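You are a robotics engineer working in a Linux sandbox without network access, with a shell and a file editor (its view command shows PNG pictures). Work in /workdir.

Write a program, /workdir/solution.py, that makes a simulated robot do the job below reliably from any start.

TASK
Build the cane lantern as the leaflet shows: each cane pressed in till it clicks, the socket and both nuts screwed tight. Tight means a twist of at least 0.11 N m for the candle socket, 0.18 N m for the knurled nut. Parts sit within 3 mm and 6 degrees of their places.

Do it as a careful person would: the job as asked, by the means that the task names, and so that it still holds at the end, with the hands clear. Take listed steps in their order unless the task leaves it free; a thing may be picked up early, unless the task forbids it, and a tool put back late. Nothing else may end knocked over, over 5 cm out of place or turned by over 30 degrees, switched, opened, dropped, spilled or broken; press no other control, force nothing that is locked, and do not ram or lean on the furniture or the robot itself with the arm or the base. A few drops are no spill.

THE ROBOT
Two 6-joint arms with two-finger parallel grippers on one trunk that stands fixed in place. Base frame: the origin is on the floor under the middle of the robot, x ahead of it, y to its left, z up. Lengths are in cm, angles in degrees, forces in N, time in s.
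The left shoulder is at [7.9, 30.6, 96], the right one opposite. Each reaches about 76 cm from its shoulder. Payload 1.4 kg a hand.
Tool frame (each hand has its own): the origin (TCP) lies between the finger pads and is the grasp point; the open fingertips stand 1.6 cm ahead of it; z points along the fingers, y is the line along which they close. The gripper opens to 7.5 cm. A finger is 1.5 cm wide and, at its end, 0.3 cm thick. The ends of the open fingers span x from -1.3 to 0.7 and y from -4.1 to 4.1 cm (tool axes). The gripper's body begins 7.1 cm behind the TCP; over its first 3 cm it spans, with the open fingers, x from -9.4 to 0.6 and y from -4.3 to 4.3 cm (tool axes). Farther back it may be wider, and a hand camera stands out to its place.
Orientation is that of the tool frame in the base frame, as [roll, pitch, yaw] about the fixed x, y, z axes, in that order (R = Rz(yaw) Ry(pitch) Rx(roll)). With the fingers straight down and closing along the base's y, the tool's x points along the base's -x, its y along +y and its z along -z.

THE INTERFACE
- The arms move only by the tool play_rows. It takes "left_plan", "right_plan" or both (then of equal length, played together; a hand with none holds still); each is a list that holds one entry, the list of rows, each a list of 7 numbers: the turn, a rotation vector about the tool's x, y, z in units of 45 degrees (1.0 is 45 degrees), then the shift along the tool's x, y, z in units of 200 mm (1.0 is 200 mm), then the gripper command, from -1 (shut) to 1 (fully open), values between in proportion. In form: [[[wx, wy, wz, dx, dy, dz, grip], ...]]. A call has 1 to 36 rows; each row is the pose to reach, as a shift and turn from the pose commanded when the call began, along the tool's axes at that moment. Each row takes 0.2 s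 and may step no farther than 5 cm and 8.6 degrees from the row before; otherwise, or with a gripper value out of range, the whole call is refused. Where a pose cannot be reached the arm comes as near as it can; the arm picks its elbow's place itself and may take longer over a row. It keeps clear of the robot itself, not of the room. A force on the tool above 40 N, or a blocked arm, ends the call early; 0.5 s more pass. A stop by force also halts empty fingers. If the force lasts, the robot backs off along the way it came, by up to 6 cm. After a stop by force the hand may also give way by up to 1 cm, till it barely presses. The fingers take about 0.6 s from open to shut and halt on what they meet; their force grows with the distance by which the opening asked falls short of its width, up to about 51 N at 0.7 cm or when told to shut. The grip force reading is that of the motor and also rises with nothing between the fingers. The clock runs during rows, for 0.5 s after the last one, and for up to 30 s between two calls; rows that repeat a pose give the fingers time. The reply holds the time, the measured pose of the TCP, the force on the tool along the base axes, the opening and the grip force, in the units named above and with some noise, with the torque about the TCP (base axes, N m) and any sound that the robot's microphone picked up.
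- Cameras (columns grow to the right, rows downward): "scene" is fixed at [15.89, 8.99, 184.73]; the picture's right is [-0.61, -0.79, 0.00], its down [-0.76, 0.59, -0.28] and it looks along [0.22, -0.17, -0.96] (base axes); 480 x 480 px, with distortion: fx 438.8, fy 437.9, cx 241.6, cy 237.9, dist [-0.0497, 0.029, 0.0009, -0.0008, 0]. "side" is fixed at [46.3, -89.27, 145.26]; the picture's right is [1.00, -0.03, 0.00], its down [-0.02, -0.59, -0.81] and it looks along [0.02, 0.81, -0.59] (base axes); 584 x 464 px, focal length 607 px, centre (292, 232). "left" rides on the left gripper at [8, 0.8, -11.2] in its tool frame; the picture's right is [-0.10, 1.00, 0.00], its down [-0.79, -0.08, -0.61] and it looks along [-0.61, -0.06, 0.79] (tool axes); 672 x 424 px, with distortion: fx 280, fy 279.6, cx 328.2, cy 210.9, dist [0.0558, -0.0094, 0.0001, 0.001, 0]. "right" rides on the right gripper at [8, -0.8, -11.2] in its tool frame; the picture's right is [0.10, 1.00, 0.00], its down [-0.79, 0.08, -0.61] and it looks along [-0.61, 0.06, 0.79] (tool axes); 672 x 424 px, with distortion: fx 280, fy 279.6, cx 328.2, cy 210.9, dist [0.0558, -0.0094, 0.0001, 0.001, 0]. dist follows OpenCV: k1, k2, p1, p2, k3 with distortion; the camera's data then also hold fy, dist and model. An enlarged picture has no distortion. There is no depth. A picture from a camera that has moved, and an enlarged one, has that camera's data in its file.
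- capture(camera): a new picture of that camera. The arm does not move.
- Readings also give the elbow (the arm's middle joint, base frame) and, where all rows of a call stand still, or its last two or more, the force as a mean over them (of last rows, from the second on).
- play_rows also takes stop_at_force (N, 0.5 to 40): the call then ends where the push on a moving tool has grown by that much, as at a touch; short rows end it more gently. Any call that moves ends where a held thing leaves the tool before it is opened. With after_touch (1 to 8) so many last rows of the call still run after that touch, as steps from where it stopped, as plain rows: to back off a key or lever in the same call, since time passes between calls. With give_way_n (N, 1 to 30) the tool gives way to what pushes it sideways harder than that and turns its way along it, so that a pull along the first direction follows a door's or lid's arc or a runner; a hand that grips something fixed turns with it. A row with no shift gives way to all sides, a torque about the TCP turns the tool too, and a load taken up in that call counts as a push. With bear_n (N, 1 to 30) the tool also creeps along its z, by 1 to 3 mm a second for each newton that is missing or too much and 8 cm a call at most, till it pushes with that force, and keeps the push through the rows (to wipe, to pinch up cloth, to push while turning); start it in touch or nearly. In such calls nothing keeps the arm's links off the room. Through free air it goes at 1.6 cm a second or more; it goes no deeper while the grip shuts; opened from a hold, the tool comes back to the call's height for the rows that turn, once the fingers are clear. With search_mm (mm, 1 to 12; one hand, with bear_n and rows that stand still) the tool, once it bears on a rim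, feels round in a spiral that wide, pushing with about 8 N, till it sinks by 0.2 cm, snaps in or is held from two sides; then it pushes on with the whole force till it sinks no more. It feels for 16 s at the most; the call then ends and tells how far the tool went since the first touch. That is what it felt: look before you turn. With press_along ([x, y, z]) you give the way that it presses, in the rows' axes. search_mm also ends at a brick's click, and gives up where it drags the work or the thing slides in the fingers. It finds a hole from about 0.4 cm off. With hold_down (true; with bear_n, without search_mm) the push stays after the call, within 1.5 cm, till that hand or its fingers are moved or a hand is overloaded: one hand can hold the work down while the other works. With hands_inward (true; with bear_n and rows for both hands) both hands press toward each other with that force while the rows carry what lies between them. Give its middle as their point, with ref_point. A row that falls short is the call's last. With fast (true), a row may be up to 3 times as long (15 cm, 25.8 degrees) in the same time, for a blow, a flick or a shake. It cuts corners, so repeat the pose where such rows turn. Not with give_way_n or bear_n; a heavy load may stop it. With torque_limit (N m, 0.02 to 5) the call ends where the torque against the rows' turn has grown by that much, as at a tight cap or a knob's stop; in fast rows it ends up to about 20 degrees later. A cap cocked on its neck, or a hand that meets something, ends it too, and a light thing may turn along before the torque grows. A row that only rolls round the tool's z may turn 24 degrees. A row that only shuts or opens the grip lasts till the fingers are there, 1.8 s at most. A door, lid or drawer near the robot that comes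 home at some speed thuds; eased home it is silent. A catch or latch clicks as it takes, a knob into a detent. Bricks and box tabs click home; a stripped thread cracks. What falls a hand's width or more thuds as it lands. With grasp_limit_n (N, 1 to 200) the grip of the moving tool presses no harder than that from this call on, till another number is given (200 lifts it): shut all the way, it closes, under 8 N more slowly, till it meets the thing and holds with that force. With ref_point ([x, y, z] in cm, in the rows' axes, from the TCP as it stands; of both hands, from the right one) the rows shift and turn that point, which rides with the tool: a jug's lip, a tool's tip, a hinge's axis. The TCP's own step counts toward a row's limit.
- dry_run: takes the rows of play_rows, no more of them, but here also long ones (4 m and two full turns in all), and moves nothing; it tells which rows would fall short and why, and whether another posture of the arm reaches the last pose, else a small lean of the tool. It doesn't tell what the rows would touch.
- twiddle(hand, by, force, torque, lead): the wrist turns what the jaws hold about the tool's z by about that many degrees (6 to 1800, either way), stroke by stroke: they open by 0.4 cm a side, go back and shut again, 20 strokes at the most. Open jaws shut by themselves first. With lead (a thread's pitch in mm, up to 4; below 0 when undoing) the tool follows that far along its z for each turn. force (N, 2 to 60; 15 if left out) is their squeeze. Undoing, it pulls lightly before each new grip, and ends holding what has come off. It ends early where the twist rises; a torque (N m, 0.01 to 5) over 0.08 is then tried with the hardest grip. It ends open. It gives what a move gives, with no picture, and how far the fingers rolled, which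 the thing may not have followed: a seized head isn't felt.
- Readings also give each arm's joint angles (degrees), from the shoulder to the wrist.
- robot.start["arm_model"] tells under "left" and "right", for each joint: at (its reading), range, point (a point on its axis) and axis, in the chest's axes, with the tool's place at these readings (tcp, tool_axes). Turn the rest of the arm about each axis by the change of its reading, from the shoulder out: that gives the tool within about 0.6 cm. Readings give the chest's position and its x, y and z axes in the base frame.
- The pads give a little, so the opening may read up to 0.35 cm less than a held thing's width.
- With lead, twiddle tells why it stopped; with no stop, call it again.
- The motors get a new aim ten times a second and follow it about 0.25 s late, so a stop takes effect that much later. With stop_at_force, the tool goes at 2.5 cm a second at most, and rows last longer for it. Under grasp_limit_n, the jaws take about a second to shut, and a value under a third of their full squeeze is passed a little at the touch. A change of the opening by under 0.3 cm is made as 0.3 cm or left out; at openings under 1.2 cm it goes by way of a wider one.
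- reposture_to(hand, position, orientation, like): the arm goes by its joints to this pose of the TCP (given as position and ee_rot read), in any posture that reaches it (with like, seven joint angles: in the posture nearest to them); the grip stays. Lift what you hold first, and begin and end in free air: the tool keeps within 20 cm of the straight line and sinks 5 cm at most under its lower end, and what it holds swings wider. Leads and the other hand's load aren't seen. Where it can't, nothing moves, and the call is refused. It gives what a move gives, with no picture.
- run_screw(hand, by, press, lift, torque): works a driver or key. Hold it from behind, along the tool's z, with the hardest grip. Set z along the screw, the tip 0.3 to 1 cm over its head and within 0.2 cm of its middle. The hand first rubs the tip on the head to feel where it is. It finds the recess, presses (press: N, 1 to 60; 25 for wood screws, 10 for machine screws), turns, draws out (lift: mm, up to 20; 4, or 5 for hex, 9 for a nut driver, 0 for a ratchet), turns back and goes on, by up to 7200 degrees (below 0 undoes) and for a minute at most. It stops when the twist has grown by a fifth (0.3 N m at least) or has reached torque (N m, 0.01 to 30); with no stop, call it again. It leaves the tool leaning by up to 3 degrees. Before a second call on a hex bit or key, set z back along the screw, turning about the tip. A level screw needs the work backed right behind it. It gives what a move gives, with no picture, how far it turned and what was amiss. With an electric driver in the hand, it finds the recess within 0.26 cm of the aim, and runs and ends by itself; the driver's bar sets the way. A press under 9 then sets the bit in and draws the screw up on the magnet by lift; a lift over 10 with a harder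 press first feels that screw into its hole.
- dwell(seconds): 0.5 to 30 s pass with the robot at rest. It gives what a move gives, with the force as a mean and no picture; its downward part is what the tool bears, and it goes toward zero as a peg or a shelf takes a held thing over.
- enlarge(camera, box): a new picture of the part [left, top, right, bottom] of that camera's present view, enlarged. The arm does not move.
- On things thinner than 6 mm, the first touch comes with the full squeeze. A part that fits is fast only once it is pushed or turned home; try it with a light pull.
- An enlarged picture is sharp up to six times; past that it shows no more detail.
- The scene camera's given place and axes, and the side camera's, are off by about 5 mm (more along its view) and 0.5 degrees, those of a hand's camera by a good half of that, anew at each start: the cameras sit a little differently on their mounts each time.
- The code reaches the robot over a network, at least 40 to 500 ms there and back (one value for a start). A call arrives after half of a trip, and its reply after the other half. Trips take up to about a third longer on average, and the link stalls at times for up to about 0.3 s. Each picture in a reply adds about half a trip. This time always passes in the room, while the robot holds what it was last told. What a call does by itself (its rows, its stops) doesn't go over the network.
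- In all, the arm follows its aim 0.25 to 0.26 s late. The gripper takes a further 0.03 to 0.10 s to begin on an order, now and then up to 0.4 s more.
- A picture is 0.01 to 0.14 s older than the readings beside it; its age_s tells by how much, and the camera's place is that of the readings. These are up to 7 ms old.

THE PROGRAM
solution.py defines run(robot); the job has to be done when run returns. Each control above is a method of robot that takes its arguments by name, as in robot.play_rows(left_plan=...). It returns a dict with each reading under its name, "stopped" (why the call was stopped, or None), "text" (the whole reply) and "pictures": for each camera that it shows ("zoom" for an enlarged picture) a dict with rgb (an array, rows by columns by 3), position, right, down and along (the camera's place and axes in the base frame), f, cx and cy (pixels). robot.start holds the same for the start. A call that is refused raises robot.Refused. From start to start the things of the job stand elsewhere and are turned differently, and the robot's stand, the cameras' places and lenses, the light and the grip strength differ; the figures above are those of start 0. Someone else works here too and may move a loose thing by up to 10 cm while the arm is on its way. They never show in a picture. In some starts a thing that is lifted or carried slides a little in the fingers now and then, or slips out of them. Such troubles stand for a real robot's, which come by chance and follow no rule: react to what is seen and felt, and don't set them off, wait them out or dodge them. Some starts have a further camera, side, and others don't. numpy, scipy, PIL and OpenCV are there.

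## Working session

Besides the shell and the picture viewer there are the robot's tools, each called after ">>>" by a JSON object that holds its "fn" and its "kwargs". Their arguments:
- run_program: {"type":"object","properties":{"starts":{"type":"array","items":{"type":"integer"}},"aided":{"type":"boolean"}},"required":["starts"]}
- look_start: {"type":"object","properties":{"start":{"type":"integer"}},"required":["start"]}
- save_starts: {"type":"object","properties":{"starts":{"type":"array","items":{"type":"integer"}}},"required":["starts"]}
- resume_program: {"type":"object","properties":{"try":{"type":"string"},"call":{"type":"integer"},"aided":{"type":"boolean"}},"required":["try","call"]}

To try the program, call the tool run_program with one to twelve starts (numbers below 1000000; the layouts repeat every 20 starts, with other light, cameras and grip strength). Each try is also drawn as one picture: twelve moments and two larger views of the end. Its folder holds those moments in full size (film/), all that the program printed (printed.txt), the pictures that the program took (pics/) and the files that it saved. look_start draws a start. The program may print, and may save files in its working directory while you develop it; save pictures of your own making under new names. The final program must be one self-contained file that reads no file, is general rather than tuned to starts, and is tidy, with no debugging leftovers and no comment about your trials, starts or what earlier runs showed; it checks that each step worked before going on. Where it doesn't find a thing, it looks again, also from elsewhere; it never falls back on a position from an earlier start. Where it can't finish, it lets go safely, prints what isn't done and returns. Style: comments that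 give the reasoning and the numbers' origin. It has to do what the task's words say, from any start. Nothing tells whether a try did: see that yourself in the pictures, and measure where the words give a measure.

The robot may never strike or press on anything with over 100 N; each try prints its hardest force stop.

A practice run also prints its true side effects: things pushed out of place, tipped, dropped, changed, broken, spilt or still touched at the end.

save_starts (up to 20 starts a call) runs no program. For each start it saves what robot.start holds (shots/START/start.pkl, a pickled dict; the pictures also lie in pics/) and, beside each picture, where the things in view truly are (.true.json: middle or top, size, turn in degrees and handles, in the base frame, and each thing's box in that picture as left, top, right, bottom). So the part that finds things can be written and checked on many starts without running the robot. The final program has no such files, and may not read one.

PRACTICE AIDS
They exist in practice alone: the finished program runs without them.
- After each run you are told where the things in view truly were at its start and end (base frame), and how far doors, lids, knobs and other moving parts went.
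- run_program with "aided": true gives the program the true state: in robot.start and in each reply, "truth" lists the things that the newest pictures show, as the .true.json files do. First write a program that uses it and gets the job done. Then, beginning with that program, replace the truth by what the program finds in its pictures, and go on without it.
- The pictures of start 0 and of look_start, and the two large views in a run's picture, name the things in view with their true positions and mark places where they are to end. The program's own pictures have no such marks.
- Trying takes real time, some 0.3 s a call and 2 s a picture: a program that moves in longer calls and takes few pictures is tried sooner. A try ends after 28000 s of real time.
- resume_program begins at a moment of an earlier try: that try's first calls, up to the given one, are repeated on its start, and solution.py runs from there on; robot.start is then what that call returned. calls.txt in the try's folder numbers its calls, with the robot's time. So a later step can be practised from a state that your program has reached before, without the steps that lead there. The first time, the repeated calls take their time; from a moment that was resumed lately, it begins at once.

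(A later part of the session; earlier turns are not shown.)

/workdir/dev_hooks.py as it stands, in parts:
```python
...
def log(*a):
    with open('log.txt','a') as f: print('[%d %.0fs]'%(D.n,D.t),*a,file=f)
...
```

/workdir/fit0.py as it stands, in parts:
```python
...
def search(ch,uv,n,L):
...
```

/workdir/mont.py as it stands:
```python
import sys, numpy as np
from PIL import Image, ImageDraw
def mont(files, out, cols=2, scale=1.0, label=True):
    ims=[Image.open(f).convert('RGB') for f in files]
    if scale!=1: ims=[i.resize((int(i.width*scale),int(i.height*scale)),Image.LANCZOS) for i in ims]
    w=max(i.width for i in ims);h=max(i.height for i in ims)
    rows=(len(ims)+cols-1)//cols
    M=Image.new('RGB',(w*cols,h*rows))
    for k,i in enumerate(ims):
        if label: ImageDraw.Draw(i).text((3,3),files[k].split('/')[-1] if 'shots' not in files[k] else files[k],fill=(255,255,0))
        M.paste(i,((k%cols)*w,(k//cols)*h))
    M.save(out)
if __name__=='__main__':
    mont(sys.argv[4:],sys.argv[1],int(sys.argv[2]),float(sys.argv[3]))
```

>>> {"fn": "run_program", "kwargs": {"starts": [30,31,32,33,35,37,39,42,43,54,56,58], "aided": true}}

```text
start 30: the program ran to its end; ended at 2489 s after 1455 calls; force stops 0; side effects: none; picture: runs/032_start30/film.png
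truly, at the start (base frame, cm): lantern foot middle [52.7, -12.8, 79.0], turned -30.0 degrees; short candle middle [67.4, -29.6, 75.9], turned 67.0 degrees; lantern glass middle [61.9, 3.6, 77.8], turned -151.0 degrees; lantern ring middle [42.7, 10.0, 74.7], turned 96.0 degrees; candle socket middle [31.7, -17.9, 75.5], turned 70.0 degrees; lantern cane middle [34.5, 23.0, 78.7], turned -90.0 degrees; lantern cane middle [38.3, 23.0, 78.7], turned -90.0 degrees; lantern cane middle [42.1, 23.0, 78.7], turned -90.0 degrees; lantern cane middle [45.9, 23.0, 78.7], turned -90.0 degrees; lantern cane middle [49.7, 23.0, 78.7], turned -90.0 degrees; lantern cane middle [53.5, 23.0, 78.7], turned -90.0 degrees; lantern cane middle [34.5, -39.0, 78.7], turned -90.0 degrees; lantern cane middle [38.3, -39.0, 78.7], turned -90.0 degrees; lantern cane middle [42.1, -39.0, 78.7], turned -90.0 degrees; lantern cane middle [45.9, -39.0, 78.7], turned -90.0 degrees; lantern cane middle [49.7, -39.0, 78.7], turned -90.0 degrees
truly, at the end (base frame, cm): lantern foot middle [35.5, -5.9, 79.0], turned 1.0 degrees; short candle middle [35.5, -5.9, 79.2], turned 151.0 degrees; lantern glass middle [35.6, -5.9, 79.6], turned -166.0 degrees; lantern ring middle [35.6, -5.9, 82.3], turned 78.0 degrees; candle socket middle [35.5, -5.9, 77.3], turned 160.0 degrees; lantern cane middle [41.1, -3.1, 78.7], turned 31.0 degrees; lantern cane middle [39.3, -1.0, 78.7], turned -85.0 degrees; lantern cane middle [36.8, 0.2, 78.7], turned -67.0 degrees; lantern cane middle [34.1, 0.1, 78.7], turned -59.0 degrees; lantern cane middle [29.9, -3.2, 78.7], turned 16.0 degrees; lantern cane middle [31.6, -1.1, 78.7], turned -130.0 degrees; lantern cane middle [41.1, -8.5, 78.7], turned -105.0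 degrees; lantern cane middle [39.4, -10.7, 78.7], turned 8.0 degrees; lantern cane middle [37.0, -11.9, 78.7], turned 6.0 degrees; lantern cane middle [34.2, -11.9, 78.7], turned -15.0 degrees; lantern cane middle [30.0, -8.6, 78.7], turned -62.0 degrees
ALL DONE

start 31: the program ran to its end; ended at 2377 s after 1411 calls; force stops 0; side effects: none; picture: runs/032_start31/film.png
truly, at the start (base frame, cm): lantern foot middle [53.9, 2.4, 79.0], turned -88.0 degrees; short candle middle [67.3, 2.4, 75.9], turned 14.0 degrees; lantern glass middle [51.9, -35.3, 77.8], turned -154.0 degrees; lantern ring middle [41.2, 21.8, 74.7], turned -89.0 degrees; candle socket middle [49.3, -14.7, 75.5], turned -66.0 degrees; lantern cane middle [39.5, 33.0, 78.7], turned -90.0 degrees; lantern cane middle [43.3, 33.0, 78.7], turned -90.0 degrees; lantern cane middle [47.1, 33.0, 78.7], turned -90.0 degrees; lantern cane middle [50.9, 33.0, 78.7], turned -90.0 degrees; lantern cane middle [54.7, 33.0, 78.7], turned -90.0 degrees; lantern cane middle [58.5, 33.0, 78.7], turned -90.0 degrees; lantern cane middle [39.5, -29.0, 78.7], turned -90.0 degrees; lantern cane middle [43.3, -29.0, 78.7], turned -90.0 degrees; lantern cane middle [47.1, -29.0, 78.7], turned -90.0 degrees; lantern cane middle [50.9, -29.0, 78.7], turned -90.0 degrees; lantern cane middle [54.7, -29.0, 78.7], turned -90.0 degrees
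truly, at the end (base frame, cm): lantern foot middle [38.3, -9.5, 79.0], turned -142.0 degrees; short candle middle [38.3, -9.5, 79.2], turned -21.0 degrees; lantern glass middle [38.2, -9.5, 79.6], turned -123.0 degrees; lantern ring middle [38.3, -9.5, 82.3], turned -143.0 degrees; candle socket middle [38.3, -9.5, 77.3], turned -17.0 degrees; lantern cane middle [32.3, -10.8, 78.7], turned 122.0 degrees; lantern cane middle [41.1, -3.9, 78.7], turned 158.0 degrees; lantern cane middle [32.3, -8.0, 78.7], turned -118.0 degrees; lantern cane middle [38.4, -3.3, 78.7], turned -165.0 degrees; lantern cane middle [33.6, -5.5, 78.7], turned -125.0 degrees; lantern cane middle [35.7, -3.9, 78.7], turned -147.0 degrees; lantern cane middle [44.4, -8.2, 78.7], turned 172.0 degrees; lantern cane middle [44.4, -11.0, 78.7], turned 153.0 degrees; lantern cane middle [43.1, -13.4, 78.7], turned 127.0 degrees; lantern cane middle [40.9, -15.1, 78.7], turned -112.0 degrees; lantern cane middle [38.2, -15.7, 78.7], turned -125.0 degrees
ALL DONE

start 32: the program ran to its end; ended at 2384 s after 1408 calls; force stops 0; side effects: none; picture: runs/032_start32/film.png
truly, at the start (base frame, cm): lantern foot middle [53.4, -2.8, 79.0], turned -178.0 degrees; short candle middle [49.9, -25.8, 75.9], turned 125.0 degrees; lantern glass middle [38.1, -20.3, 77.8], turned -146.0 degrees; lantern ring middle [46.1, 16.3, 74.7], turned -84.0 degrees; candle socket middle [50.1, -18.9, 75.5], turned 53.0 degrees; lantern cane middle [34.5, 28.0, 78.7], turned -90.0 degrees; lantern cane middle [38.3, 28.0, 78.7], turned -90.0 degrees; lantern cane middle [42.1, 28.0, 78.7], turned -90.0 degrees; lantern cane middle [45.9, 28.0, 78.7], turned -90.0 degrees; lantern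 cane middle [49.7, 28.0, 78.7], turned -90.0 degrees; lantern cane middle [53.5, 28.0, 78.7], turned -90.0 degrees; lantern cane middle [34.5, -34.0, 78.7], turned -90.0 degrees; lantern cane middle [38.3, -34.0, 78.7], turned -90.0 degrees; lantern cane middle [42.1, -34.0, 78.7], turned -90.0 degrees; lantern cane middle [45.9, -34.0, 78.7], turned -90.0 degrees; lantern cane middle [49.7, -34.0, 78.7], turned -90.0 degrees
truly, at the end (base frame, cm): lantern foot middle [36.3, -7.5, 79.0], turned 177.0 degrees; short candle middle [36.3, -7.5, 79.2], turned 179.0 degrees; lantern glass middle [36.3, -7.5, 79.6], turned -134.0 degrees; lantern ring middle [36.3, -7.5, 82.3], turned -132.0 degrees; candle socket middle [36.3, -7.5, 77.3], turned 133.0 degrees; lantern cane middle [42.0, -5.1, 78.7], turned 27.0 degrees; lantern cane middle [40.4, -2.9, 78.7], turned 168.0 degrees; lantern cane middle [38.0, -1.5, 78.7], turned 149.0 degrees; lantern cane middle [35.3, -1.3, 78.7], turned -66.0 degrees; lantern cane middle [30.9, -4.4, 78.7], turned 12.0 degrees; lantern cane middle [32.7, -2.4, 78.7], turned -146.0 degrees; lantern cane middle [41.7, -10.5, 78.7], turned -96.0 degrees; lantern cane middle [39.9, -12.5, 78.7], turned 4.0 degrees; lantern cane middle [37.3, -13.6, 78.7], turned 17.0 degrees; lantern cane middle [34.5, -13.4, 78.7], turned -30.0 degrees; lantern cane middle [32.1, -12.1, 78.7], turned 99.0 degrees
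ALL DONE

start 33: the program ran to its end; ended at 2203 s after 1272 calls; force stops 0; side effects: none; picture: runs/032_start33/film.png
truly, at the start (base frame, cm): lantern foot middle [35.6, 12.0, 79.0], turned 0.0 degrees; short candle middle [52.3, -19.0, 75.9], turned 100.0 degrees; lantern glass middle [56.4, -27.8, 77.8], turned 36.0 degrees; lantern ring middle [34.3, 29.8, 74.7], turned -88.0 degrees; candle socket middle [30.6, -9.1, 75.5], turned 91.0 degrees; lantern cane middle [29.5, 43.0, 78.7], turned -90.0 degrees; lantern cane middle [33.3, 43.0, 78.7], turned -90.0 degrees; lantern cane middle [37.1, 43.0, 78.7], turned -90.0 degrees; lantern cane middle [40.9, 43.0, 78.7], turned -90.0 degrees; lantern cane middle [44.7, 43.0, 78.7], turned -90.0 degrees; lantern cane middle [48.5, 43.0, 78.7], turned -90.0 degrees; lantern cane middle [29.5, -19.0, 78.7], turned -90.0 degrees; lantern cane middle [33.3, -19.0, 78.7], turned -90.0 degrees; lantern cane middle [37.1, -19.0, 78.7], turned -90.0 degrees; lantern cane middle [40.9, -19.0, 78.7], turned -90.0 degrees; lantern cane middle [44.7, -19.0, 78.7], turned -90.0 degrees
truly, at the end (base frame, cm): lantern foot middle [35.5, 12.2, 79.0], turned -4.0 degrees; short candle middle [35.5, 12.2, 79.2], turned 149.0 degrees; lantern glass middle [35.5, 12.2, 79.6], turned 84.0 degrees; lantern ring middle [35.6, 12.2, 82.3], turned -159.0 degrees; candle socket middle [35.5, 12.2, 77.3], turned 146.0 degrees; lantern cane middle [41.3, 14.5, 78.7], turned -92.0 degrees; lantern cane middle [39.7, 16.8, 78.7], turned -176.0 degrees; lantern cane middle [37.3, 18.2, 78.7], turned -174.0 degrees; lantern cane middle [34.6, 18.4, 78.7], turned -168.0 degrees; lantern cane middle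 [32.0, 17.3, 78.7], turned 141.0 degrees; lantern cane middle [30.1, 15.3, 78.7], turned -132.0 degrees; lantern cane middle [40.9, 9.2, 78.7], turned 160.0 degrees; lantern cane middle [39.1, 7.1, 78.7], turned -94.0 degrees; lantern cane middle [36.5, 6.1, 78.7], turned -107.0 degrees; lantern cane middle [29.8, 9.9, 78.7], turned 162.0 degrees; lantern cane middle [33.8, 6.3, 78.7], turned -2.0 degrees
ALL DONE

start 35: the program ran to its end; ended at 2226 s after 1458 calls; force stops 0; side effects: none; picture: runs/032_start35/film.png
truly, at the start (base frame, cm): lantern foot middle [45.6, 2.1, 79.0], turned -86.0 degrees; short candle middle [57.8, -1.1, 75.9], turned -176.0 degrees; lantern glass middle [63.0, -8.2, 77.8], turned 113.0 degrees; lantern ring middle [44.0, 20.0, 74.7], turned -90.0 degrees; candle socket middle [54.0, -18.3, 75.5], turned 49.0 degrees; lantern cane middle [39.5, 33.0, 78.7], turned -90.0 degrees; lantern cane middle [43.3, 33.0, 78.7], turned -90.0 degrees; lantern cane middle [47.1, 33.0, 78.7], turned -90.0 degrees; lantern cane middle [50.9, 33.0, 78.7], turned -90.0 degrees; lantern cane middle [54.7, 33.0, 78.7], turned -90.0 degrees; lantern cane middle [58.5, 33.0, 78.7], turned -90.0 degrees; lantern cane middle [39.5, -29.0, 78.7], turned -90.0 degrees; lantern cane middle [43.3, -29.0, 78.7], turned -90.0 degrees; lantern cane middle [47.1, -29.0, 78.7], turned -90.0 degrees; lantern cane middle [50.9, -29.0, 78.7], turned -90.0 degrees; lantern cane middle [54.7, -29.0, 78.7], turned -90.0 degrees
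truly, at the end (base frame, cm): lantern foot middle [40.8, -7.2, 79.0], turned 16.0 degrees; short candle middle [40.8, -7.2, 79.2], turned 171.0 degrees; lantern glass middle [40.8, -7.2, 79.6], turned 130.0 degrees; lantern ring middle [40.7, -7.2, 82.3], turned -139.0 degrees; candle socket middle [40.8, -7.2, 77.3], turned 163.0 degrees; lantern cane middle [45.4, -3.0, 78.7], turned 165.0 degrees; lantern cane middle [43.2, -1.4, 78.7], turned 165.0 degrees; lantern cane middle [40.5, -1.0, 78.7], turned 168.0 degrees; lantern cane middle [34.7, -6.1, 78.7], turned -97.0 degrees; lantern cane middle [37.8, -1.7, 78.7], turned 62.0 degrees; lantern cane middle [35.7, -3.5, 78.7], turned 137.0 degrees; lantern cane middle [46.9, -8.2, 78.7], turned 151.0 degrees; lantern cane middle [45.8, -10.8, 78.7], turned -96.0 degrees; lantern cane middle [43.7, -12.6, 78.7], turned -127.0 degrees; lantern cane middle [41.1, -13.3, 78.7], turned -102.0 degrees; lantern cane middle [38.4, -12.9, 78.7], turned -142.0 degrees
GAVE UP 22 nut 2 the foot is not where it was

start 37: the program ran to its end; ended at 2808 s after 1551 calls; force stops 0; side effects: none; picture: runs/032_start37/film.png
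truly, at the start (base frame, cm): lantern foot middle [47.9, 1.2, 79.0], turned -99.0 degrees; short candle middle [71.7, 7.4, 75.9], turned -56.0 degrees; lantern glass middle [51.4, -17.5, 77.8], turned 70.0 degrees; lantern ring middle [42.4, 20.7, 74.7], turned -84.0 degrees; candle socket middle [37.6, -14.4, 75.5], turned -128.0 degrees; lantern cane middle [39.5, 33.0, 78.7], turned -90.0 degrees; lantern cane middle [43.3, 33.0, 78.7], turned -90.0 degrees; lantern cane middle [47.1, 33.0, 78.7], turned -90.0 degrees; lantern cane middle [50.9, 33.0, 78.7], turned -90.0 degrees; lantern cane middle [54.7, 33.0, 78.7], turned -90.0 degrees; lantern cane middle [58.5, 33.0, 78.7], turned -90.0 degrees; lantern cane middle [39.5, -29.0, 78.7], turned -90.0 degrees; lantern cane middle [43.3, -29.0, 78.7], turned -90.0 degrees; lantern cane middle [47.1, -29.0, 78.7], turned -90.0 degrees; lantern cane middle [50.9, -29.0, 78.7], turned -90.0 degrees; lantern cane middle [54.7, -29.0, 78.7], turned -90.0 degrees
truly, at the end (base frame, cm): lantern foot middle [41.6, 3.9, 79.0], turned -92.0 degrees; short candle middle [41.6, 4.0, 79.2], turned -72.0 degrees; lantern glass middle [41.6, 4.0, 79.6], turned 100.0 degrees; lantern ring middle [41.6, 4.0, 82.3], turned -92.0 degrees; candle socket middle [41.6, 3.9, 77.3], turned -50.0 degrees; lantern cane middle [46.4, -0.1, 78.7], turned -173.0 degrees; lantern cane middle [47.6, 2.4, 78.7], turned -171.0 degrees; lantern cane middle [44.2, -1.7, 78.7], turned -74.0 degrees; lantern cane middle [47.7, 5.1, 78.7], turned -55.0 degrees; lantern cane middle [46.6, 7.7, 78.7], turned -76.0 degrees; lantern cane middle [44.5, 9.4, 78.7], turned -114.0 degrees; lantern cane middle [39.1, 9.6, 78.7], turned 13.0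 degrees; lantern cane middle [36.9, 8.0, 78.7], turned -99.0 degrees; lantern cane middle [35.6, 5.5, 78.7], turned -107.0 degrees; lantern cane middle [35.6, 2.8, 78.7], turned -78.0 degrees; lantern cane middle [38.8, -1.6, 78.7], turned -10.0 degrees
ALL DONE

start 39: the program ran to its end; ended at 2544 s after 1458 calls; force stops 0; side effects: none; picture: runs/032_start39/film.png
truly, at the start (base frame, cm): lantern foot middle [51.1, 8.8, 79.0], turned -160.0 degrees; short candle middle [27.4, -24.3, 75.9], turned 18.0 degrees; lantern glass middle [28.4, 17.9, 77.8], turned 21.0 degrees; lantern ring middle [36.7, 30.9, 74.7], turned -89.0 degrees; candle socket middle [56.8, -13.8, 75.5], turned 115.0 degrees; lantern cane middle [29.5, 43.0, 78.7], turned -90.0 degrees; lantern cane middle [33.3, 43.0, 78.7], turned -90.0 degrees; lantern cane middle [37.1, 43.0, 78.7], turned -90.0 degrees; lantern cane middle [40.9, 43.0, 78.7], turned -90.0 degrees; lantern cane middle [44.7, 43.0, 78.7], turned -90.0 degrees; lantern cane middle [48.5, 43.0, 78.7], turned -90.0 degrees; lantern cane middle [29.5, -19.0, 78.7], turned -90.0 degrees; lantern cane middle [33.3, -19.0, 78.7], turned -90.0 degrees; lantern cane middle [37.1, -19.0, 78.7], turned -90.0 degrees; lantern cane middle [40.9, -19.0, 78.7], turned -90.0 degrees; lantern cane middle [44.7, -19.0, 78.7], turned -90.0 degrees
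truly, at the end (base frame, cm): lantern foot middle [34.2, -5.9, 79.0], turned -166.0 degrees; short candle middle [34.1, -5.9, 79.2], turned 98.0 degrees; lantern glass middle [34.1, -5.9, 79.6], turned 27.0 degrees; lantern ring middle [34.2, -5.9, 82.3], turned -140.0 degrees; candle socket middle [34.2, -5.9, 77.3], turned -130.0 degrees; lantern cane middle [38.9, -2.0, 78.7], turned -75.0 degrees; lantern cane middle [36.7, -0.3, 78.7], turned -173.0 degrees; lantern cane middle [34.0, 0.3, 78.7], turned -180.0 degrees; lantern cane middle [31.3, -0.4, 78.7], turned 74.0 degrees; lantern cane middle [28.1, -4.7, 78.7], turned -103.0 degrees; lantern cane middle [29.2, -2.2, 78.7], turned -143.0 degrees; lantern cane middle [40.2, -7.2, 78.7], turned 156.0 degrees; lantern cane middle [39.1, -9.7, 78.7], turned -106.0 degrees; lantern cane middle [37.0, -11.5, 78.7], turned -94.0 degrees; lantern cane middle [34.3, -12.1, 78.7], turned -104.0 degrees; lantern cane middle [29.4, -9.9, 78.7], turned 178.0 degrees
ALL DONE

start 42: the program ran to its end; ended at 2227 s after 1319 calls; force stops 0; side effects: none; picture: runs/032_start42/film.png
truly, at the start (base frame, cm): lantern foot middle [53.2, 1.5, 79.0], turned 5.0 degrees; short candle middle [47.2, -39.2, 75.9], turned -145.0 degrees; lantern glass middle [77.6, -25.2, 77.8], turned 21.0 degrees; lantern ring middle [38.2, 21.6, 74.7], turned -14.0 degrees; candle socket middle [50.3, -12.6, 75.5], turned -38.0 degrees; lantern cane middle [39.5, 33.0, 78.7], turned -90.0 degrees; lantern cane middle [43.3, 33.0, 78.7], turned -90.0 degrees; lantern cane middle [47.1, 33.0, 78.7], turned -90.0 degrees; lantern cane middle [50.9, 33.0, 78.7], turned -90.0 degrees; lantern cane middle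 [54.7, 33.0, 78.7], turned -90.0 degrees; lantern cane middle [58.5, 33.0, 78.7], turned -90.0 degrees; lantern cane middle [39.5, -29.0, 78.7], turned -90.0 degrees; lantern cane middle [43.3, -29.0, 78.7], turned -90.0 degrees; lantern cane middle [47.1, -29.0, 78.7], turned -90.0 degrees; lantern cane middle [50.9, -29.0, 78.7], turned -90.0 degrees; lantern cane middle [54.7, -29.0, 78.7], turned -90.0 degrees
truly, at the end (base frame, cm): lantern foot middle [39.1, -4.9, 79.0], turned -110.0 degrees; short candle middle [39.1, -4.9, 79.2], turned -126.0 degrees; lantern glass middle [39.1, -4.9, 79.6], turned 46.0 degrees; lantern ring middle [39.1, -4.9, 82.3], turned -84.0 degrees; candle socket middle [39.1, -4.9, 77.3], turned 3.0 degrees; lantern cane middle [33.3, -6.8, 78.7], turned 145.0 degrees; lantern cane middle [33.0, -4.1, 78.7], turned 140.0 degrees; lantern cane middle [38.5, 1.3, 78.7], turned 63.0 degrees; lantern cane middle [33.9, -1.5, 78.7], turned -125.0 degrees; lantern cane middle [35.9, 0.4, 78.7], turned -57.0 degrees; lantern cane middle [43.6, -0.5, 78.7], turned -163.0 degrees; lantern cane middle [45.0, -2.9, 78.7], turned -163.0 degrees; lantern cane middle [45.3, -5.6, 78.7], turned 160.0 degrees; lantern cane middle [44.3, -8.2, 78.7], turned -77.0 degrees; lantern cane middle [42.4, -10.2, 78.7], turned -126.0 degrees; lantern cane middle [39.7, -11.0, 78.7], turned -81.0 degrees
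ALL DONE

start 43: the program ran to its end; ended at 385 s after 229 calls; force stops 0; side effects: none; picture: runs/032_start43/film.png
truly, at the start (base frame, cm): lantern foot middle [50.3, -11.6, 79.0], turned -107.0 degrees; short candle middle [28.7, -7.9, 75.9], turned 103.0 degrees; lantern glass middle [48.3, -30.0, 77.8], turned 99.0 degrees; lantern ring middle [44.7, 10.2, 74.7], turned -81.0 degrees; candle socket middle [30.9, -22.6, 75.5], turned -147.0 degrees; lantern cane middle [34.5, 23.0, 78.7], turned -90.0 degrees; lantern cane middle [38.3, 23.0, 78.7], turned -90.0 degrees; lantern cane middle [42.1, 23.0, 78.7], turned -90.0 degrees; lantern cane middle [45.9, 23.0, 78.7], turned -90.0 degrees; lantern cane middle [49.7, 23.0, 78.7], turned -90.0 degrees; lantern cane middle [53.5, 23.0, 78.7], turned -90.0 degrees; lantern cane middle [34.5, -39.0, 78.7], turned -90.0 degrees; lantern cane middle [38.3, -39.0, 78.7], turned -90.0 degrees; lantern cane middle [42.1, -39.0, 78.7], turned -90.0 degrees; lantern cane middle [45.9, -39.0, 78.7], turned -90.0 degrees; lantern cane middle [49.7, -39.0, 78.7], turned -90.0 degrees
truly, at the end (base frame, cm): lantern foot middle [35.9, 8.5, 79.0], turned 0.0 degrees; short candle middle [28.7, -7.9, 75.9], turned 103.0 degrees; lantern glass middle [48.3, -30.0, 77.8], turned 99.0 degrees; lantern ring middle [56.1, 9.2, 74.7], turned -81.0 degrees; candle socket middle [35.9, 8.5, 77.7], turned -88.0 degrees; lantern cane middle [34.5, 23.0, 78.7], turned -90.0 degrees; lantern cane middle [38.3, 23.0, 78.7], turned -90.0 degrees; lantern cane middle [42.1, 23.0, 78.7], turned -90.0 degrees; lantern cane middle [45.9, 23.0, 78.7], turned -90.0 degrees; lantern cane middle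 [49.7, 23.0, 78.7], turned -90.0 degrees; lantern cane middle [53.5, 23.0, 78.7], turned -90.0 degrees; lantern cane middle [34.5, -39.0, 78.7], turned -90.0 degrees; lantern cane middle [38.3, -39.0, 78.7], turned -90.0 degrees; lantern cane middle [42.1, -39.0, 78.7], turned -90.0 degrees; lantern cane middle [45.9, -39.0, 78.7], turned -90.0 degrees; lantern cane middle [49.7, -39.0, 78.7], turned -90.0 degrees
GAVE UP 2 the socket the socket is not where it was

start 54: the program ran to its end; ended at 2276 s after 1348 calls; force stops 0; side effects: none; picture: runs/032_start54/film.png
truly, at the start (base frame, cm): lantern foot middle [53.4, -9.3, 79.0], turned 103.0 degrees; short candle middle [48.6, -26.8, 75.9], turned -82.0 degrees; lantern glass middle [73.1, -5.5, 77.8], turned -49.0 degrees; lantern ring middle [50.5, 10.2, 74.7], turned -85.0 degrees; candle socket middle [45.8, -49.7, 75.5], turned 99.0 degrees; lantern cane middle [44.5, 23.0, 78.7], turned -90.0 degrees; lantern cane middle [48.3, 23.0, 78.7], turned -90.0 degrees; lantern cane middle [52.1, 23.0, 78.7], turned -90.0 degrees; lantern cane middle [55.9, 23.0, 78.7], turned -90.0 degrees; lantern cane middle [59.7, 23.0, 78.7], turned -90.0 degrees; lantern cane middle [63.5, 23.0, 78.7], turned -90.0 degrees; lantern cane middle [44.5, -39.0, 78.7], turned -90.0 degrees; lantern cane middle [48.3, -39.0, 78.7], turned -90.0 degrees; lantern cane middle [52.1, -39.0, 78.7], turned -90.0 degrees; lantern cane middle [55.9, -39.0, 78.7], turned -90.0 degrees; lantern cane middle [59.7, -39.0, 78.7], turned -90.0 degrees
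truly, at the end (base frame, cm): lantern foot middle [42.9, -9.6, 79.0], turned 39.0 degrees; short candle middle [43.0, -9.6, 79.2], turned -49.0 degrees; lantern glass middle [42.9, -9.6, 79.6], turned -46.0 degrees; lantern ring middle [42.9, -9.6, 82.3], turned -167.0 degrees; candle socket middle [42.9, -9.6, 77.3], turned 157.0 degrees; lantern cane middle [45.6, -4.0, 78.7], turned -92.0 degrees; lantern cane middle [36.9, -11.0, 78.7], turned -121.0 degrees; lantern cane middle [36.9, -8.3, 78.7], turned -113.0 degrees; lantern cane middle [42.9, -3.4, 78.7], turned -73.0 degrees; lantern cane middle [40.2, -4.0, 78.7], turned -36.0 degrees; lantern cane middle [38.0, -5.8, 78.7], turned 156.0 degrees; lantern cane middle [49.0, -8.1, 78.7], turned -61.0 degrees; lantern cane middle [49.0, -10.9, 78.7], turned -34.0 degrees; lantern cane middle [47.8, -13.4, 78.7], turned 28.0 degrees; lantern cane middle [45.7, -15.1, 78.7], turned -21.0 degrees; lantern cane middle [43.0, -15.8, 78.7], turned -48.0 degrees
GAVE UP 22 nut 2 the nut 2 is not where it was

start 56: the program ran to its end; ended at 2198 s after 1330 calls; force stops 0; side effects: none; picture: runs/032_start56/film.png
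truly, at the start (base frame, cm): lantern foot middle [55.5, -14.1, 79.0], turned -94.0 degrees; short candle middle [52.8, -48.5, 75.9], turned -66.0 degrees; lantern glass middle [56.2, -30.2, 77.8], turned -46.0 degrees; lantern ring middle [49.0, 9.4, 74.7], turned -63.0 degrees; candle socket middle [40.2, -24.5, 75.5], turned -158.0 degrees; lantern cane middle [44.5, 23.0, 78.7], turned -90.0 degrees; lantern cane middle [48.3, 23.0, 78.7], turned -90.0 degrees; lantern cane middle [52.1, 23.0, 78.7], turned -90.0 degrees; lantern cane middle [55.9, 23.0, 78.7], turned -90.0 degrees; lantern cane middle [59.7, 23.0, 78.7], turned -90.0 degrees; lantern cane middle [63.5, 23.0, 78.7], turned -90.0 degrees; lantern cane middle [44.5, -39.0, 78.7], turned -90.0 degrees; lantern cane middle [48.3, -39.0, 78.7], turned -90.0 degrees; lantern cane middle [52.1, -39.0, 78.7], turned -90.0 degrees; lantern cane middle [55.9, -39.0, 78.7], turned -90.0 degrees; lantern cane middle [59.7, -39.0, 78.7], turned -90.0 degrees
truly, at the end (base frame, cm): lantern foot middle [43.9, -9.6, 79.0], turned -136.0 degrees; short candle middle [43.8, -9.6, 79.2], turned -22.0 degrees; lantern glass middle [43.8, -9.6, 79.6], turned -16.0 degrees; lantern ring middle [43.9, -9.5, 82.3], turned -33.0 degrees; candle socket middle [43.9, -9.6, 77.3], turned -100.0 degrees; lantern cane middle [38.0, -11.5, 78.7], turned -112.0 degrees; lantern cane middle [46.0, -3.7, 78.7], turned -88.0 degrees; lantern cane middle [37.7, -8.8, 78.7], turned -133.0 degrees; lantern cane middle [43.3, -3.4, 78.7], turned -68.0 degrees; lantern cane middle [38.7, -6.2, 78.7], turned -159.0 degrees; lantern cane middle [40.6, -4.3, 78.7], turned -128.0 degrees; lantern cane middle [49.7, -7.6, 78.7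], turned -56.0 degrees; lantern cane middle [50.0, -10.3, 78.7], turned -15.0 degrees; lantern cane middle [49.1, -12.9, 78.7], turned -34.0 degrees; lantern cane middle [47.1, -14.9, 78.7], turned 0.0 degrees; lantern cane middle [44.5, -15.7, 78.7], turned -48.0 degrees
ALL DONE

start 58: the program ran to its end; ended at 2739 s after 1314 calls; force stops 0; side effects: none; picture: runs/032_start58/film.png
truly, at the start (base frame, cm): lantern foot middle [48.0, 4.0, 79.0], turned -83.0 degrees; short candle middle [58.9, -33.6, 75.9], turned 89.0 degrees; lantern glass middle [68.3, 1.9, 77.8], turned 155.0 degrees; lantern ring middle [47.0, 23.7, 74.7], turned -96.0 degrees; candle socket middle [51.3, -14.7, 75.5], turned -141.0 degrees; lantern cane middle [44.5, 38.0, 78.7], turned -90.0 degrees; lantern cane middle [48.3, 38.0, 78.7], turned -90.0 degrees; lantern cane middle [52.1, 38.0, 78.7], turned -90.0 degrees; lantern cane middle [55.9, 38.0, 78.7], turned -90.0 degrees; lantern cane middle [59.7, 38.0, 78.7], turned -90.0 degrees; lantern cane middle [63.5, 38.0, 78.7], turned -90.0 degrees; lantern cane middle [44.5, -24.0, 78.7], turned -90.0 degrees; lantern cane middle [48.3, -24.0, 78.7], turned -90.0 degrees; lantern cane middle [52.1, -24.0, 78.7], turned -90.0 degrees; lantern cane middle [55.9, -24.0, 78.7], turned -90.0 degrees; lantern cane middle [59.7, -24.0, 78.7], turned -90.0 degrees
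truly, at the end (base frame, cm): lantern foot middle [44.6, 3.5, 79.0], turned -93.0 degrees; short candle middle [44.6, 3.5, 79.2], turned 132.0 degrees; lantern glass middle [44.6, 3.6, 79.6], turned 129.0 degrees; lantern ring middle [44.6, 3.5, 82.3], turned -145.0 degrees; candle socket middle [44.6, 3.5, 77.3], turned -55.0 degrees; lantern cane middle [49.2, -0.6, 78.7], turned -161.0 degrees; lantern cane middle [50.5, 1.8, 78.7], turned -179.0 degrees; lantern cane middle [46.9, -2.2, 78.7], turned -136.0 degrees; lantern cane middle [50.7, 4.6, 78.7], turned 144.0 degrees; lantern cane middle [49.6, 7.1, 78.7], turned -156.0 degrees; lantern cane middle [47.6, 9.0, 78.7], turned -136.0 degrees; lantern cane middle [42.2, 9.3, 78.7], turned -126.0 degrees; lantern cane middle [40.0, 7.7, 78.7], turned -90.0 degrees; lantern cane middle [38.6, 5.3, 78.7], turned -79.0 degrees; lantern cane middle [38.4, 2.5, 78.7], turned -60.0 degrees; lantern cane middle [41.5, -1.9, 78.7], turned -152.0 degrees
ALL DONE
```

```bash
cd /workdir
cat > sb.sh <<'E'
for d in runs/$1_start*; do echo "== ${d##*start} $(grep -cE ' sink ' $d/log.txt) sinks"; grep -E "SETBACK|GAVE|Error|thud|crack|out of reach" $d/log.txt | sed "s/recover> SETBACK//;s/attempt><lambda>>//;s/\[('right.*\] //" | cut -c1-170 | head -${2:-5}; done
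E
bash sb.sh 032
```

```text
== 30 27 sinks
== 31 28 sinks
== 32 31 sinks
[306 543s]  Lost('the candle is not where it was') fit>fetch>take>approach>spot>best_fit>
== 33 20 sinks
== 35 44 sinks
[1405 2200s]  Lost('the foot is not where it was') fit>lower_into>line_up>aim>spot>best_fit>
[1428 2222s]  Lost('the foot is not where it was') attempt>recover>survey>
[1438 2222s]  Lost('the foot is not where it was') attempt>recover>survey>
[1448 2222s]  Lost('the foot is not where it was') attempt>recover>survey>
[1458 2222s] GAVE UP 22 nut 2 the foot is not where it was
== 37 34 sinks
[1097 2014s]  Lost('the nut 2 is not where it was') fit>fetch>shift>take>approach>spot>best_fit>
== 39 33 sinks
[1417 2472s]  Setback('the fingers missed the nut 2') tighten>
[1423 2480s]  Setback('the foot has shifted, so its grasp is planned anew') tighten>approach>
== 42 19 sinks
== 43 2 sinks
[169 316s]    play_rows {'right hand out of reach, approached as far as the arm can': "row 4 (row 4: the arm can't take that pose from this posture; short by 1.0 cm and 0
[169 316s]  Setback('a move was cut short') fit>_let_go>let_go>move>run_rows>
[184 336s]  Lost('the socket is not where it was') fit>fetch>look_out>
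[199 352s]  Lost('the socket is not where it was') fit>fetch>look_out>
[214 369s]  Lost('the socket is not where it was') fit>fetch>look_out>
== 54 24 sinks
[579 991s]    play_rows {'right hand out of reach, approached as far as the arm can': "row 2 (row 2: the arm can't take that pose from this posture; short by 0.3 cm and 0
[1304 2253s]    play_rows {'left hand out of reach, approached as far as the arm can': "row 4 (row 4: the arm can't take that pose from this posture; short by 0.3 cm and 
[1307 2256s]    play_rows {'left hand out of reach, approached as far as the arm can': "row 1 (row 1: the arm can't take that pose from this posture; short by 0.8 cm and 
[1307 2256s]  Setback('a move was cut short') fit>_let_go>let_go>move>run_rows>
[1318 2264s]  Lost('the nut 2 is not where it was') attempt>recover>survey>
== 56 23 sinks
== 58 25 sinks
```

```bash
cd /workdir && echo 35; awk '/STEP 22/,/SETBACK/' runs/032_start35/log.txt | grep -v steer | cut -c1-150 | tail -32; echo 43;  awk '/STEP 2 /,/SETBACK/' runs/032_start43/log.txt | cut -c1-150 | tail -9; echo 54; awk '/STEP 22/,/SETBACK/' runs/032_start54/log.txt | cut -c1-150 | grep -E "lower_into>|turn|play_rows|sink"; echo 39;  awk '/STEP 23/,/SETBACK/' runs/032_start39/log.txt | cut -c1-150 | tail -12
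```

```text
35
[1346 2119s]   press 5 z 84.07 miss [ 0.01  0.05  0.08  0.16 -0.06  0.06] F [2.0, -1.8, 6.8]
[1346 2119s]   sink nut 2 0.97
[1353 2128s]   press 3 z 84.23 miss [-0.11  0.14  0.    0.27  0.22  0.2 ] F [2.2, -2.2, 4.2]
[1354 2130s]   press 5 z 84.13 miss [-0.14  0.2   0.01  0.25  0.33  0.21] F [0.4, -1.0, 5.2]
[1354 2130s]   sink nut 2 0.96
[1361 2139s]   press 3 z 84.20 miss [-0.03 -0.02  0.03 -0.12 -0.07  0.08] F [3.0, -2.9, 4.0]
[1362 2140s]   press 5 z 84.13 miss [-0.03  0.    0.01  0.07 -0.07  0.03] F [-4.4, 5.4, 2.0]
[1362 2140s]   sink nut 2 0.96
[1368 2148s]   press 3 z 84.23 miss [ 0.04 -0.1   0.01 -0.11 -0.25  0.07] F [-9.2, 7.4, -0.8]
[1369 2150s]   press 5 z 84.14 miss [-0.01 -0.09  0.06 -0.01 -0.16  0.  ] F [4.0, -3.9, 6.2]
[1369 2150s]   sink nut 2 1.01
[1375 2158s]   press 3 z 84.24 miss [ 0.02 -0.1   0.03 -0.11 -0.15 -0.03] F [2.1, -2.0, 3.0]
[1376 2160s]   press 5 z 84.17 miss [ 0.05 -0.13  0.03 -0.11 -0.15 -0.03] F [0.6, -0.7, 4.5]
[1376 2160s]   sink nut 2 1.02
[1382 2167s]   press 3 z 84.22 miss [-0.26  0.16 -0.01  0.15  0.36 -0.11] F [-6.8, 6.4, -1.1]
[1383 2169s]   press 5 z 84.11 miss [-0.21  0.12  0.06  0.26  0.36 -0.09] F [3.6, -2.5, 5.3]
[1383 2169s]   sink nut 2 0.99
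[1389 2177s]   press 3 z 84.22 miss [-0.15  0.14  0.   -0.04  0.16 -0.08] F [-2.0, 1.1, 1.3]
[1390 2178s]   press 5 z 84.12 miss [-0.14  0.06  0.02  0.06  0.17 -0.15] F [-4.2, 3.4, 2.1]
[1390 2178s]   sink nut 2 0.96
[1396 2186s]   press 3 z 84.32 miss [-0.05  0.03 -0.06 -0.03  0.06 -0.09] F [-1.5, 0.7, 0.9]
[1397 2188s]   press 5 z 84.16 miss [-0.12  0.08  0.01  0.07  0.05 -0.06] F [0.8, -0.8, 4.6]
[1397 2188s]   sink nut 2 0.99
[1402 2196s]    fit f1402_229.jpg r1.3 sup 1.00 n 15 step [-0.11 -0.    0.05  0.08 -0.8  -0.05]
[1402 2196s]    fit f1402_230.jpg r1.3 sup 1.00 n 16 step [-0.17 -0.01  0.15  0.07 -2.72 -0.05]
[1402 2196s]   look_in_hand nut 2 sup 1.00 [45.69  0.6  85.66] yaw 10.6 tilt 0.4 pinch [0.28 0.01 1.42] mid 0.00 
[1405 2200s]    fit f1405_231.jpg r7.8 sup 0.12 n 224 step [ 0.99  0.02 -0.08 -0.01  0.   -2.21]
[1405 2200s]    fit f1405_232.jpg r7.8 sup 0.14 n 218 step [ 1.09  0.17 -0.12  0.01 -0.    1.01]
[1405 2200s]    fit f1405_233.jpg r7.8 sup 0.17 n 272 step [-1.7   0.06  0.13  0.    0.02 -0.84]
[1405 2200s]    fit f1405_234.jpg r7.8 sup 0.14 n 264 step [-1.08  0.56  0.24  0.02 -0.    0.99]
[1405 2200s]    fit f1405_235.jpg r7.8 sup 0.17 n 261 step [-1.33  0.29  0.28  0.    0.01 -0.92]
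[1405 2200s] recover> SETBACK Lost('the foot is not where it was') [('right', None, 4.04, None), ('left', 'nut 2', 2.44, None)] attempt><lambda>>fit>l
43
[164 307s]   steer z 76.24 miss [ 0.02  0.01  0.42  0.08 -0.03  0.15]
[165 309s]   press 3 z 76.56 miss [-0.09 -0.1  -0.41 -0.31  0.13  0.26] F [1.9, 0.7, 0.2]
[165 309s]   sink socket 0.19
[165 309s]   lower_into height 0.19
[166 311s]   turn z 77.83 0-38 7 lag 0.9 off [ 0.2   0.09 -0.11] M 0.03
[167 313s]   steer z 76.04 miss [ 0.03 -0.    0.16 -0.12 -0.07 -0.  ]
[168 314s]   grip (4.2,) width 4.18
[169 316s]    play_rows {'right hand out of reach, approached as far as the arm can': "row 4 (row 4: the arm can't take that pose from this posture; s
[169 316s] recover> SETBACK Setback('a move was cut short') [('right', None, 4.18, None), ('left', None, 4.6, None)] attempt><lambda>>fit>_let_go>let_
54
[1265 2190s] lower_into> left nut 2 [ 39.61 -13.3   85.21] heading -36 lean 30
[1288 2226s]   sink nut 2 0.88
[1295 2237s]   sink nut 2 0.88
[1302 2247s]   sink nut 2 0.72
[1303 2251s]   turn z 84.92 0-68 7 lag 0.3 off [-0.09 -0.11 -0.17] M 0.05
[1304 2253s]    play_rows {'left hand out of reach, approached as far as the arm can': "row 4 (row 4: the arm can't take that pose from this posture; 
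[1304 2253s]   turn z 84.94 68-112 7 lag 30.1 off [ 0.   -0.21 -0.15] M 0.07
[1307 2256s]    play_rows {'left hand out of reach, approached as far as the arm can': "row 1 (row 1: the arm can't take that pose from this posture; 
39
[1412 2463s]   steer z 83.90 miss [ 0.32  0.16  0.15 -0.02 -0.09  0.1 ]
[1413 2464s]   grip (4.0,) width 4.0
[1414 2464s]    fit f1414_248.jpg r7.8 sup 0.42 n 252 step [-0.98 -0.92  0.39 -0.35  0.09 -1.31]
[1414 2464s]    fit f1414_249.jpg r7.8 sup 0.34 n 247 step [-0.79 -1.01  0.18 -0.25 -0.04 -3.38]
[1414 2464s]    fit f1414_250.jpg r7.8 sup 0.82 n 253 step [-1.06 -0.75  0.39 -0.45  0.33 -2.68]
[1414 2464s]    fit f1414_251.jpg r7.8 sup 0.66 n 259 step [-0.65 -1.1   0.38 -0.46  0.04 -4.24]
[1414 2464s]    fit f1414_252.jpg r7.8 sup 0.43 n 237 step [-1.15 -0.58  0.38 -0.27  0.21 -3.33]
[1414 2464s]   spot foot [35.36 -5.09 74.62] yaw 6.1 tilt 0.6 TRUE [35.6, -5.1] z[74.0, 84.0] yaw -174.0 tilt 0
[1415 2468s]   turn z 84.86 45-0  lag -0.8 off [-0.22  0.14 -0.55] M 0.00
[1416 2469s]   steer z 84.91 miss [ 0.23  0.13 -0.49  0.44 -0.48 -0.25]
[1417 2472s]   grip (0, 30) width 0.0
[1417 2472s] recover> SETBACK Setback('the fingers missed the nut 2') [('right', None, 4.03, None), ('left', 'nut 2', 0.0, None)] attempt><lambda>>tig
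```

```bash
cd /workdir && grep -h "out of reach" runs/032_start{43,54}/log.txt | cut -c75-420; cat > t33.py <<'E'
from lib import *
run,lo,hi=sys.argv[1],int(sys.argv[2]),int(sys.argv[3])
for side,n,q0,qc,qr,q,k in pickle.load(open('runs/%s/plays.pkl'%run,'rb')):
    if lo<=n<=hi: print(n,side,'cmd',qc[-1].round(1),'q',q)
E
python3 t33.py 032_start43 166 169;  python3 t33.py 032_start54 579 579; python3 t33.py 032_start54 1302 1307; grep -E "lower_into> .*socket" runs/032_start43/log.txt; grep -B12 "^.579 " runs/032_start54/log.txt | grep -E "into>|approach>"
```

```text
e arm can': "row 4 (row 4: the arm can't take that pose from this posture; short by 1.0 cm and 0.0 degrees)"}
e arm can': "row 2 (row 2: the arm can't take that pose from this posture; short by 0.3 cm and 0.0 degrees)"}
he arm can': "row 4 (row 4: the arm can't take that pose from this posture; short by 0.3 cm and 7.0 degrees)"}
he arm can': "row 1 (row 1: the arm can't take that pose from this posture; short by 0.8 cm and 1.0 degrees)"}
166 right cmd [ 54.4  79.1  25.2  76.9  87.6 -20.4] q [ 54.4  76.2  25.3  77.3  88.1 -21.3]
167 right cmd [ 54.4  75.5  25.8  77.1  88.6 -21.4] q [ 54.4  76.1  25.1  77.6  88.3 -21.3]
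168 right cmd [ 54.4  75.5  25.8  77.1  88.6 -21.4] q [ 54.5  76.1  24.4  77.8  88.3 -21.3]
169 right cmd [ 54.5  79.7   9.   89.6  88.3 -21.4] q [ 54.4  79.5  14.2  85.   88.3 -21.3]
579 right cmd [-9.5 76.3  9.  77.3 88.8 -4.3] q [-9.3 73.5 16.8 74.4 88.9 -4.7]
1302 left cmd [ 55.6  49.7  63.9  38.2 100.1  14.6] q [56.  49.1 63.4 37.  99.9 15.1]
1303 left cmd [ 50.3  61.4  46.1  59.2  69.1 -52.2] q [ 50.4  58.5  45.3  55.9  67.8 -51.8]
1304 left cmd [  49.6   67.6   35.    76.7   64.6 -101.8] q [ 49.9  72.4  17.5  76.7  64.3 -68.8]
1305 left cmd [ 49.7  73.7  13.8  78.2  64.5 -68.9] q [ 49.9  73.9  14.2  78.3  64.4 -69.1]
1306 left cmd [ 49.7  73.7  13.8  78.2  64.5 -68.9] q [ 49.8  74.   16.   79.   64.9 -69.1]
1307 left cmd [ 49.8  77.9   0.9  89.8  64.9 -69. ] q [ 49.8  74.   16.   79.   64.9 -69.1]
[131 261s] lower_into> right socket [35.08  8.5  78.69] heading -247 lean 0
[575 983s] approach> right cane 9 [ 60.84 -37.69  82.88] heading -5 lean 20
```

```bash
cd /workdir && awk '/STEP 22/,/SETBACK/' runs/032_start35/log.txt | grep -E "into>|approach>|look_in|spot|sounded|fit f" | cut -c1-150 | head -24; python3 t33.py 032_start35 1382 1383
```

```text
[1183 1902s]    fit f1183_213.jpg r1.3 sup 1.00 n 42 step [ 0.17  0.19  0.27  0.01 -0.03 -0.  ]
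[1183 1902s]   spot nut 2 [73.94 37.59 74.17] yaw -0.0 tilt 0.0 
[1185 1905s]    fit f1185_214.jpg r1.3 sup 1.00 n 42 step [ 0.01  0.15  0.23 -0.   -0.03 -0.  ]
[1185 1905s]   spot nut 2 [73.96 37.74 74.13] yaw -0.0 tilt 0.0 
[1185 1905s] approach> left nut 2 [73.2  37.84 75.84] heading -8 lean 50
[1188 1912s]    fit f1188_215.jpg r1.3 sup 0.86 n 49 step [ 0.04 -0.04  0.25  0.01 -0.05 -0.  ]
[1188 1912s]   spot nut 2 [73.99 37.7  74.15] yaw -0.0 tilt 0.1 
[1198 1928s]    fit f1198_216.jpg r1.3 sup 0.72 n 36 step [ 0.05 -0.04  0.15 -0.03  1.54  0.05]
[1198 1928s]    fit f1198_217.jpg r1.3 sup 0.89 n 35 step [-0.26 -0.02  0.62  0.04 -0.89 -0.1 ]
[1198 1928s]   look_in_hand nut 2 sup 0.89 [55.34 23.16 76.1 ] yaw -0.3 tilt 1.6 pinch [ 0.41 -0.02  1.99] mid -0.01 
[1209 1942s]    fit f1209_218.jpg r1.3 sup 0.92 n 48 step [ 0.13  0.04  0.02  0.   -0.   -0.  ]
[1209 1942s]   spot nut 2 [54.98 23.35 73.92] yaw 0.0 tilt 0.0 
[1209 1942s] approach> left nut 2 [54.64 23.39 76.06] heading -7 lean 20
[1212 1950s]    fit f1212_219.jpg r1.3 sup 1.00 n 42 step [-0.09  0.18  0.06 -0.   -0.   -0.  ]
[1212 1950s]   spot nut 2 [54.88 23.52 73.96] yaw 0.0 tilt 0.0 
[1219 1959s] lower_into> left nut 2 [45.22 -4.68 85.06] heading 3 lean 20
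[1221 1965s]    fit f1221_220.jpg r7.8 sup 0.95 n 370 step [ 0.12  0.32  0.12  0.25  0.1  -2.35]
[1221 1965s]   spot foot [39.64 -6.88 74.02] yaw -164.7 tilt 0.3 TRUE [40.8, -7.4] z[74.0, 84.0] yaw 14.0 tilt 0
[1224 1970s]    fit f1224_221.jpg r1.3 sup 1.00 n 16 step [ 0.04  0.01 -0.03 -0.03 -0.7   0.02]
[1224 1970s]    fit f1224_222.jpg r1.3 sup 1.00 n 16 step [ 0.05  0.01 -0.04 -0.03 -1.02  0.02]
[1224 1970s]   look_in_hand nut 2 sup 1.00 [45.17 -2.52 86.35] yaw 10.4 tilt 1.6 pinch [0.22 0.   1.65] mid -0.01 
[1227 1974s]    fit f1227_223.jpg r7.8 sup 0.97 n 239 step [-0.01  0.29  0.17  0.09 -0.06 -0.12]
[1227 1974s]   spot foot [39.73 -7.16 74.07] yaw -164.8 tilt 0.1 TRUE [40.8, -7.4] z[74.0, 84.0] yaw 14.0 tilt 0
[1230 1976s]    fit f1230_224.jpg r7.8 sup 0.96 n 220 step [-0.11  0.01  0.21  0.13 -0.03  0.09]
1382 left cmd [ 41.7  66.9  29.3  68.4 100.4  39.8] q [ 42.3  63.8  32.6  66.3 100.3  40.1]
1383 left cmd [ 41.7  67.5  30.2  68.5 100.4  39.8] q [ 42.3  64.3  31.8  66.7 100.3  40.2]
```

```bash
cd /workdir && cat > t34.py <<'E'
import re,sys,glob,numpy as np
# per part: number of sinks, in-hand points, sounding
for f in sorted(glob.glob('runs/%s_*/log.txt'%sys.argv[1])):
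    L=open(f).read().split('\n');out=[]
    for i,l in enumerate(L):
        if '] lower_into> ' in l:
            m=re.search(r'> (\w)\w+ (\w+).*lean (\d+)',l);out.append([m[2][:3],m[1]+m[3],0,'',''])
        if not out: continue
        if '  sink ' in l: out[-1][2]+=1
        if 'look_in_hand' in l and out[-1][2]==0: out[-1][3]=re.search(r' n (\d+)',L[i-1])[1]
        if 'sounded' in l and out[-1][2]==0: out[-1][4]='%+.2f'%float(l.replace(']',' ').split()[-1])
    print(f[14:17],*['%s:%s x%d n%s%s |'%tuple(o) for o in out if o[0] in sys.argv[2:] or o[2]>2])
E
python3 t34.py 032 nut soc; cd runs/032_start35; python3 ../../mont.py ../../tmp/m.png 3 0.55 f1224_221.jpg f1230_224.jpg f1402_229.jpg f1405_231.jpg f1198_217.jpg $(ls f10*_*.jpg | tail -n 12 | head -1)
```

```text
30/ soc:r0 x6 n50+0.02 | nut:l0 x1 n23-0.05 | nut:r0 x4 n24-0.08 |
31/ soc:r20 x7 n42+0.06 | nut:l20 x2 n16-0.06 | nut:r0 x2 n21-0.07 |
32/ soc:r20 x4 n57-0.02 | rin:l10 x11 n318 | nut:l20 x1 n18+0.01 | nut:l0 x1 n22-0.06 |
33/ soc:l20 x1 n49+0.00 | nut:l10 x2 n16-0.05 | nut:l0 x2 n22-0.05 |
35/ soc:r20 x3 n57-0.05 | nut:l20 x10 n19+0.04 | nut:l20 x16 n16-0.18 |
37/ soc:l20 x1 n56+0.09 | nut:l0 x1 n22-0.06 | nut:r10 x17 n18-0.01 |
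39/ soc:r20 x3 n56+0.22 | nut:l10 x4 n16-0.10 | nut:l20 x9 n14-0.04 |
42/ soc:r20 x1 n57+0.21 | nut:r0 x2 n23-0.07 | nut:l10 x1 n19-0.09 |
43/ soc:r0 x2 n49-0.07 |
54/ soc:r20 x1 n55+0.03 | nut:r10 x1 n18-0.03 | nut:l30 x3 n22+0.00 |
56/ soc:r20 x2 n55+0.05 | can:l30 x3 n70 | nut:r10 x1 n17-0.01 | nut:l30 x3 n25-0.07 |
58/ soc:r20 x1 n54-0.02 | can:r30 x3 n70 | can:l30 x3 n72 | nut:l20 x1 n16+0.06 | nut:l20 x3 n20-0.00 |
```

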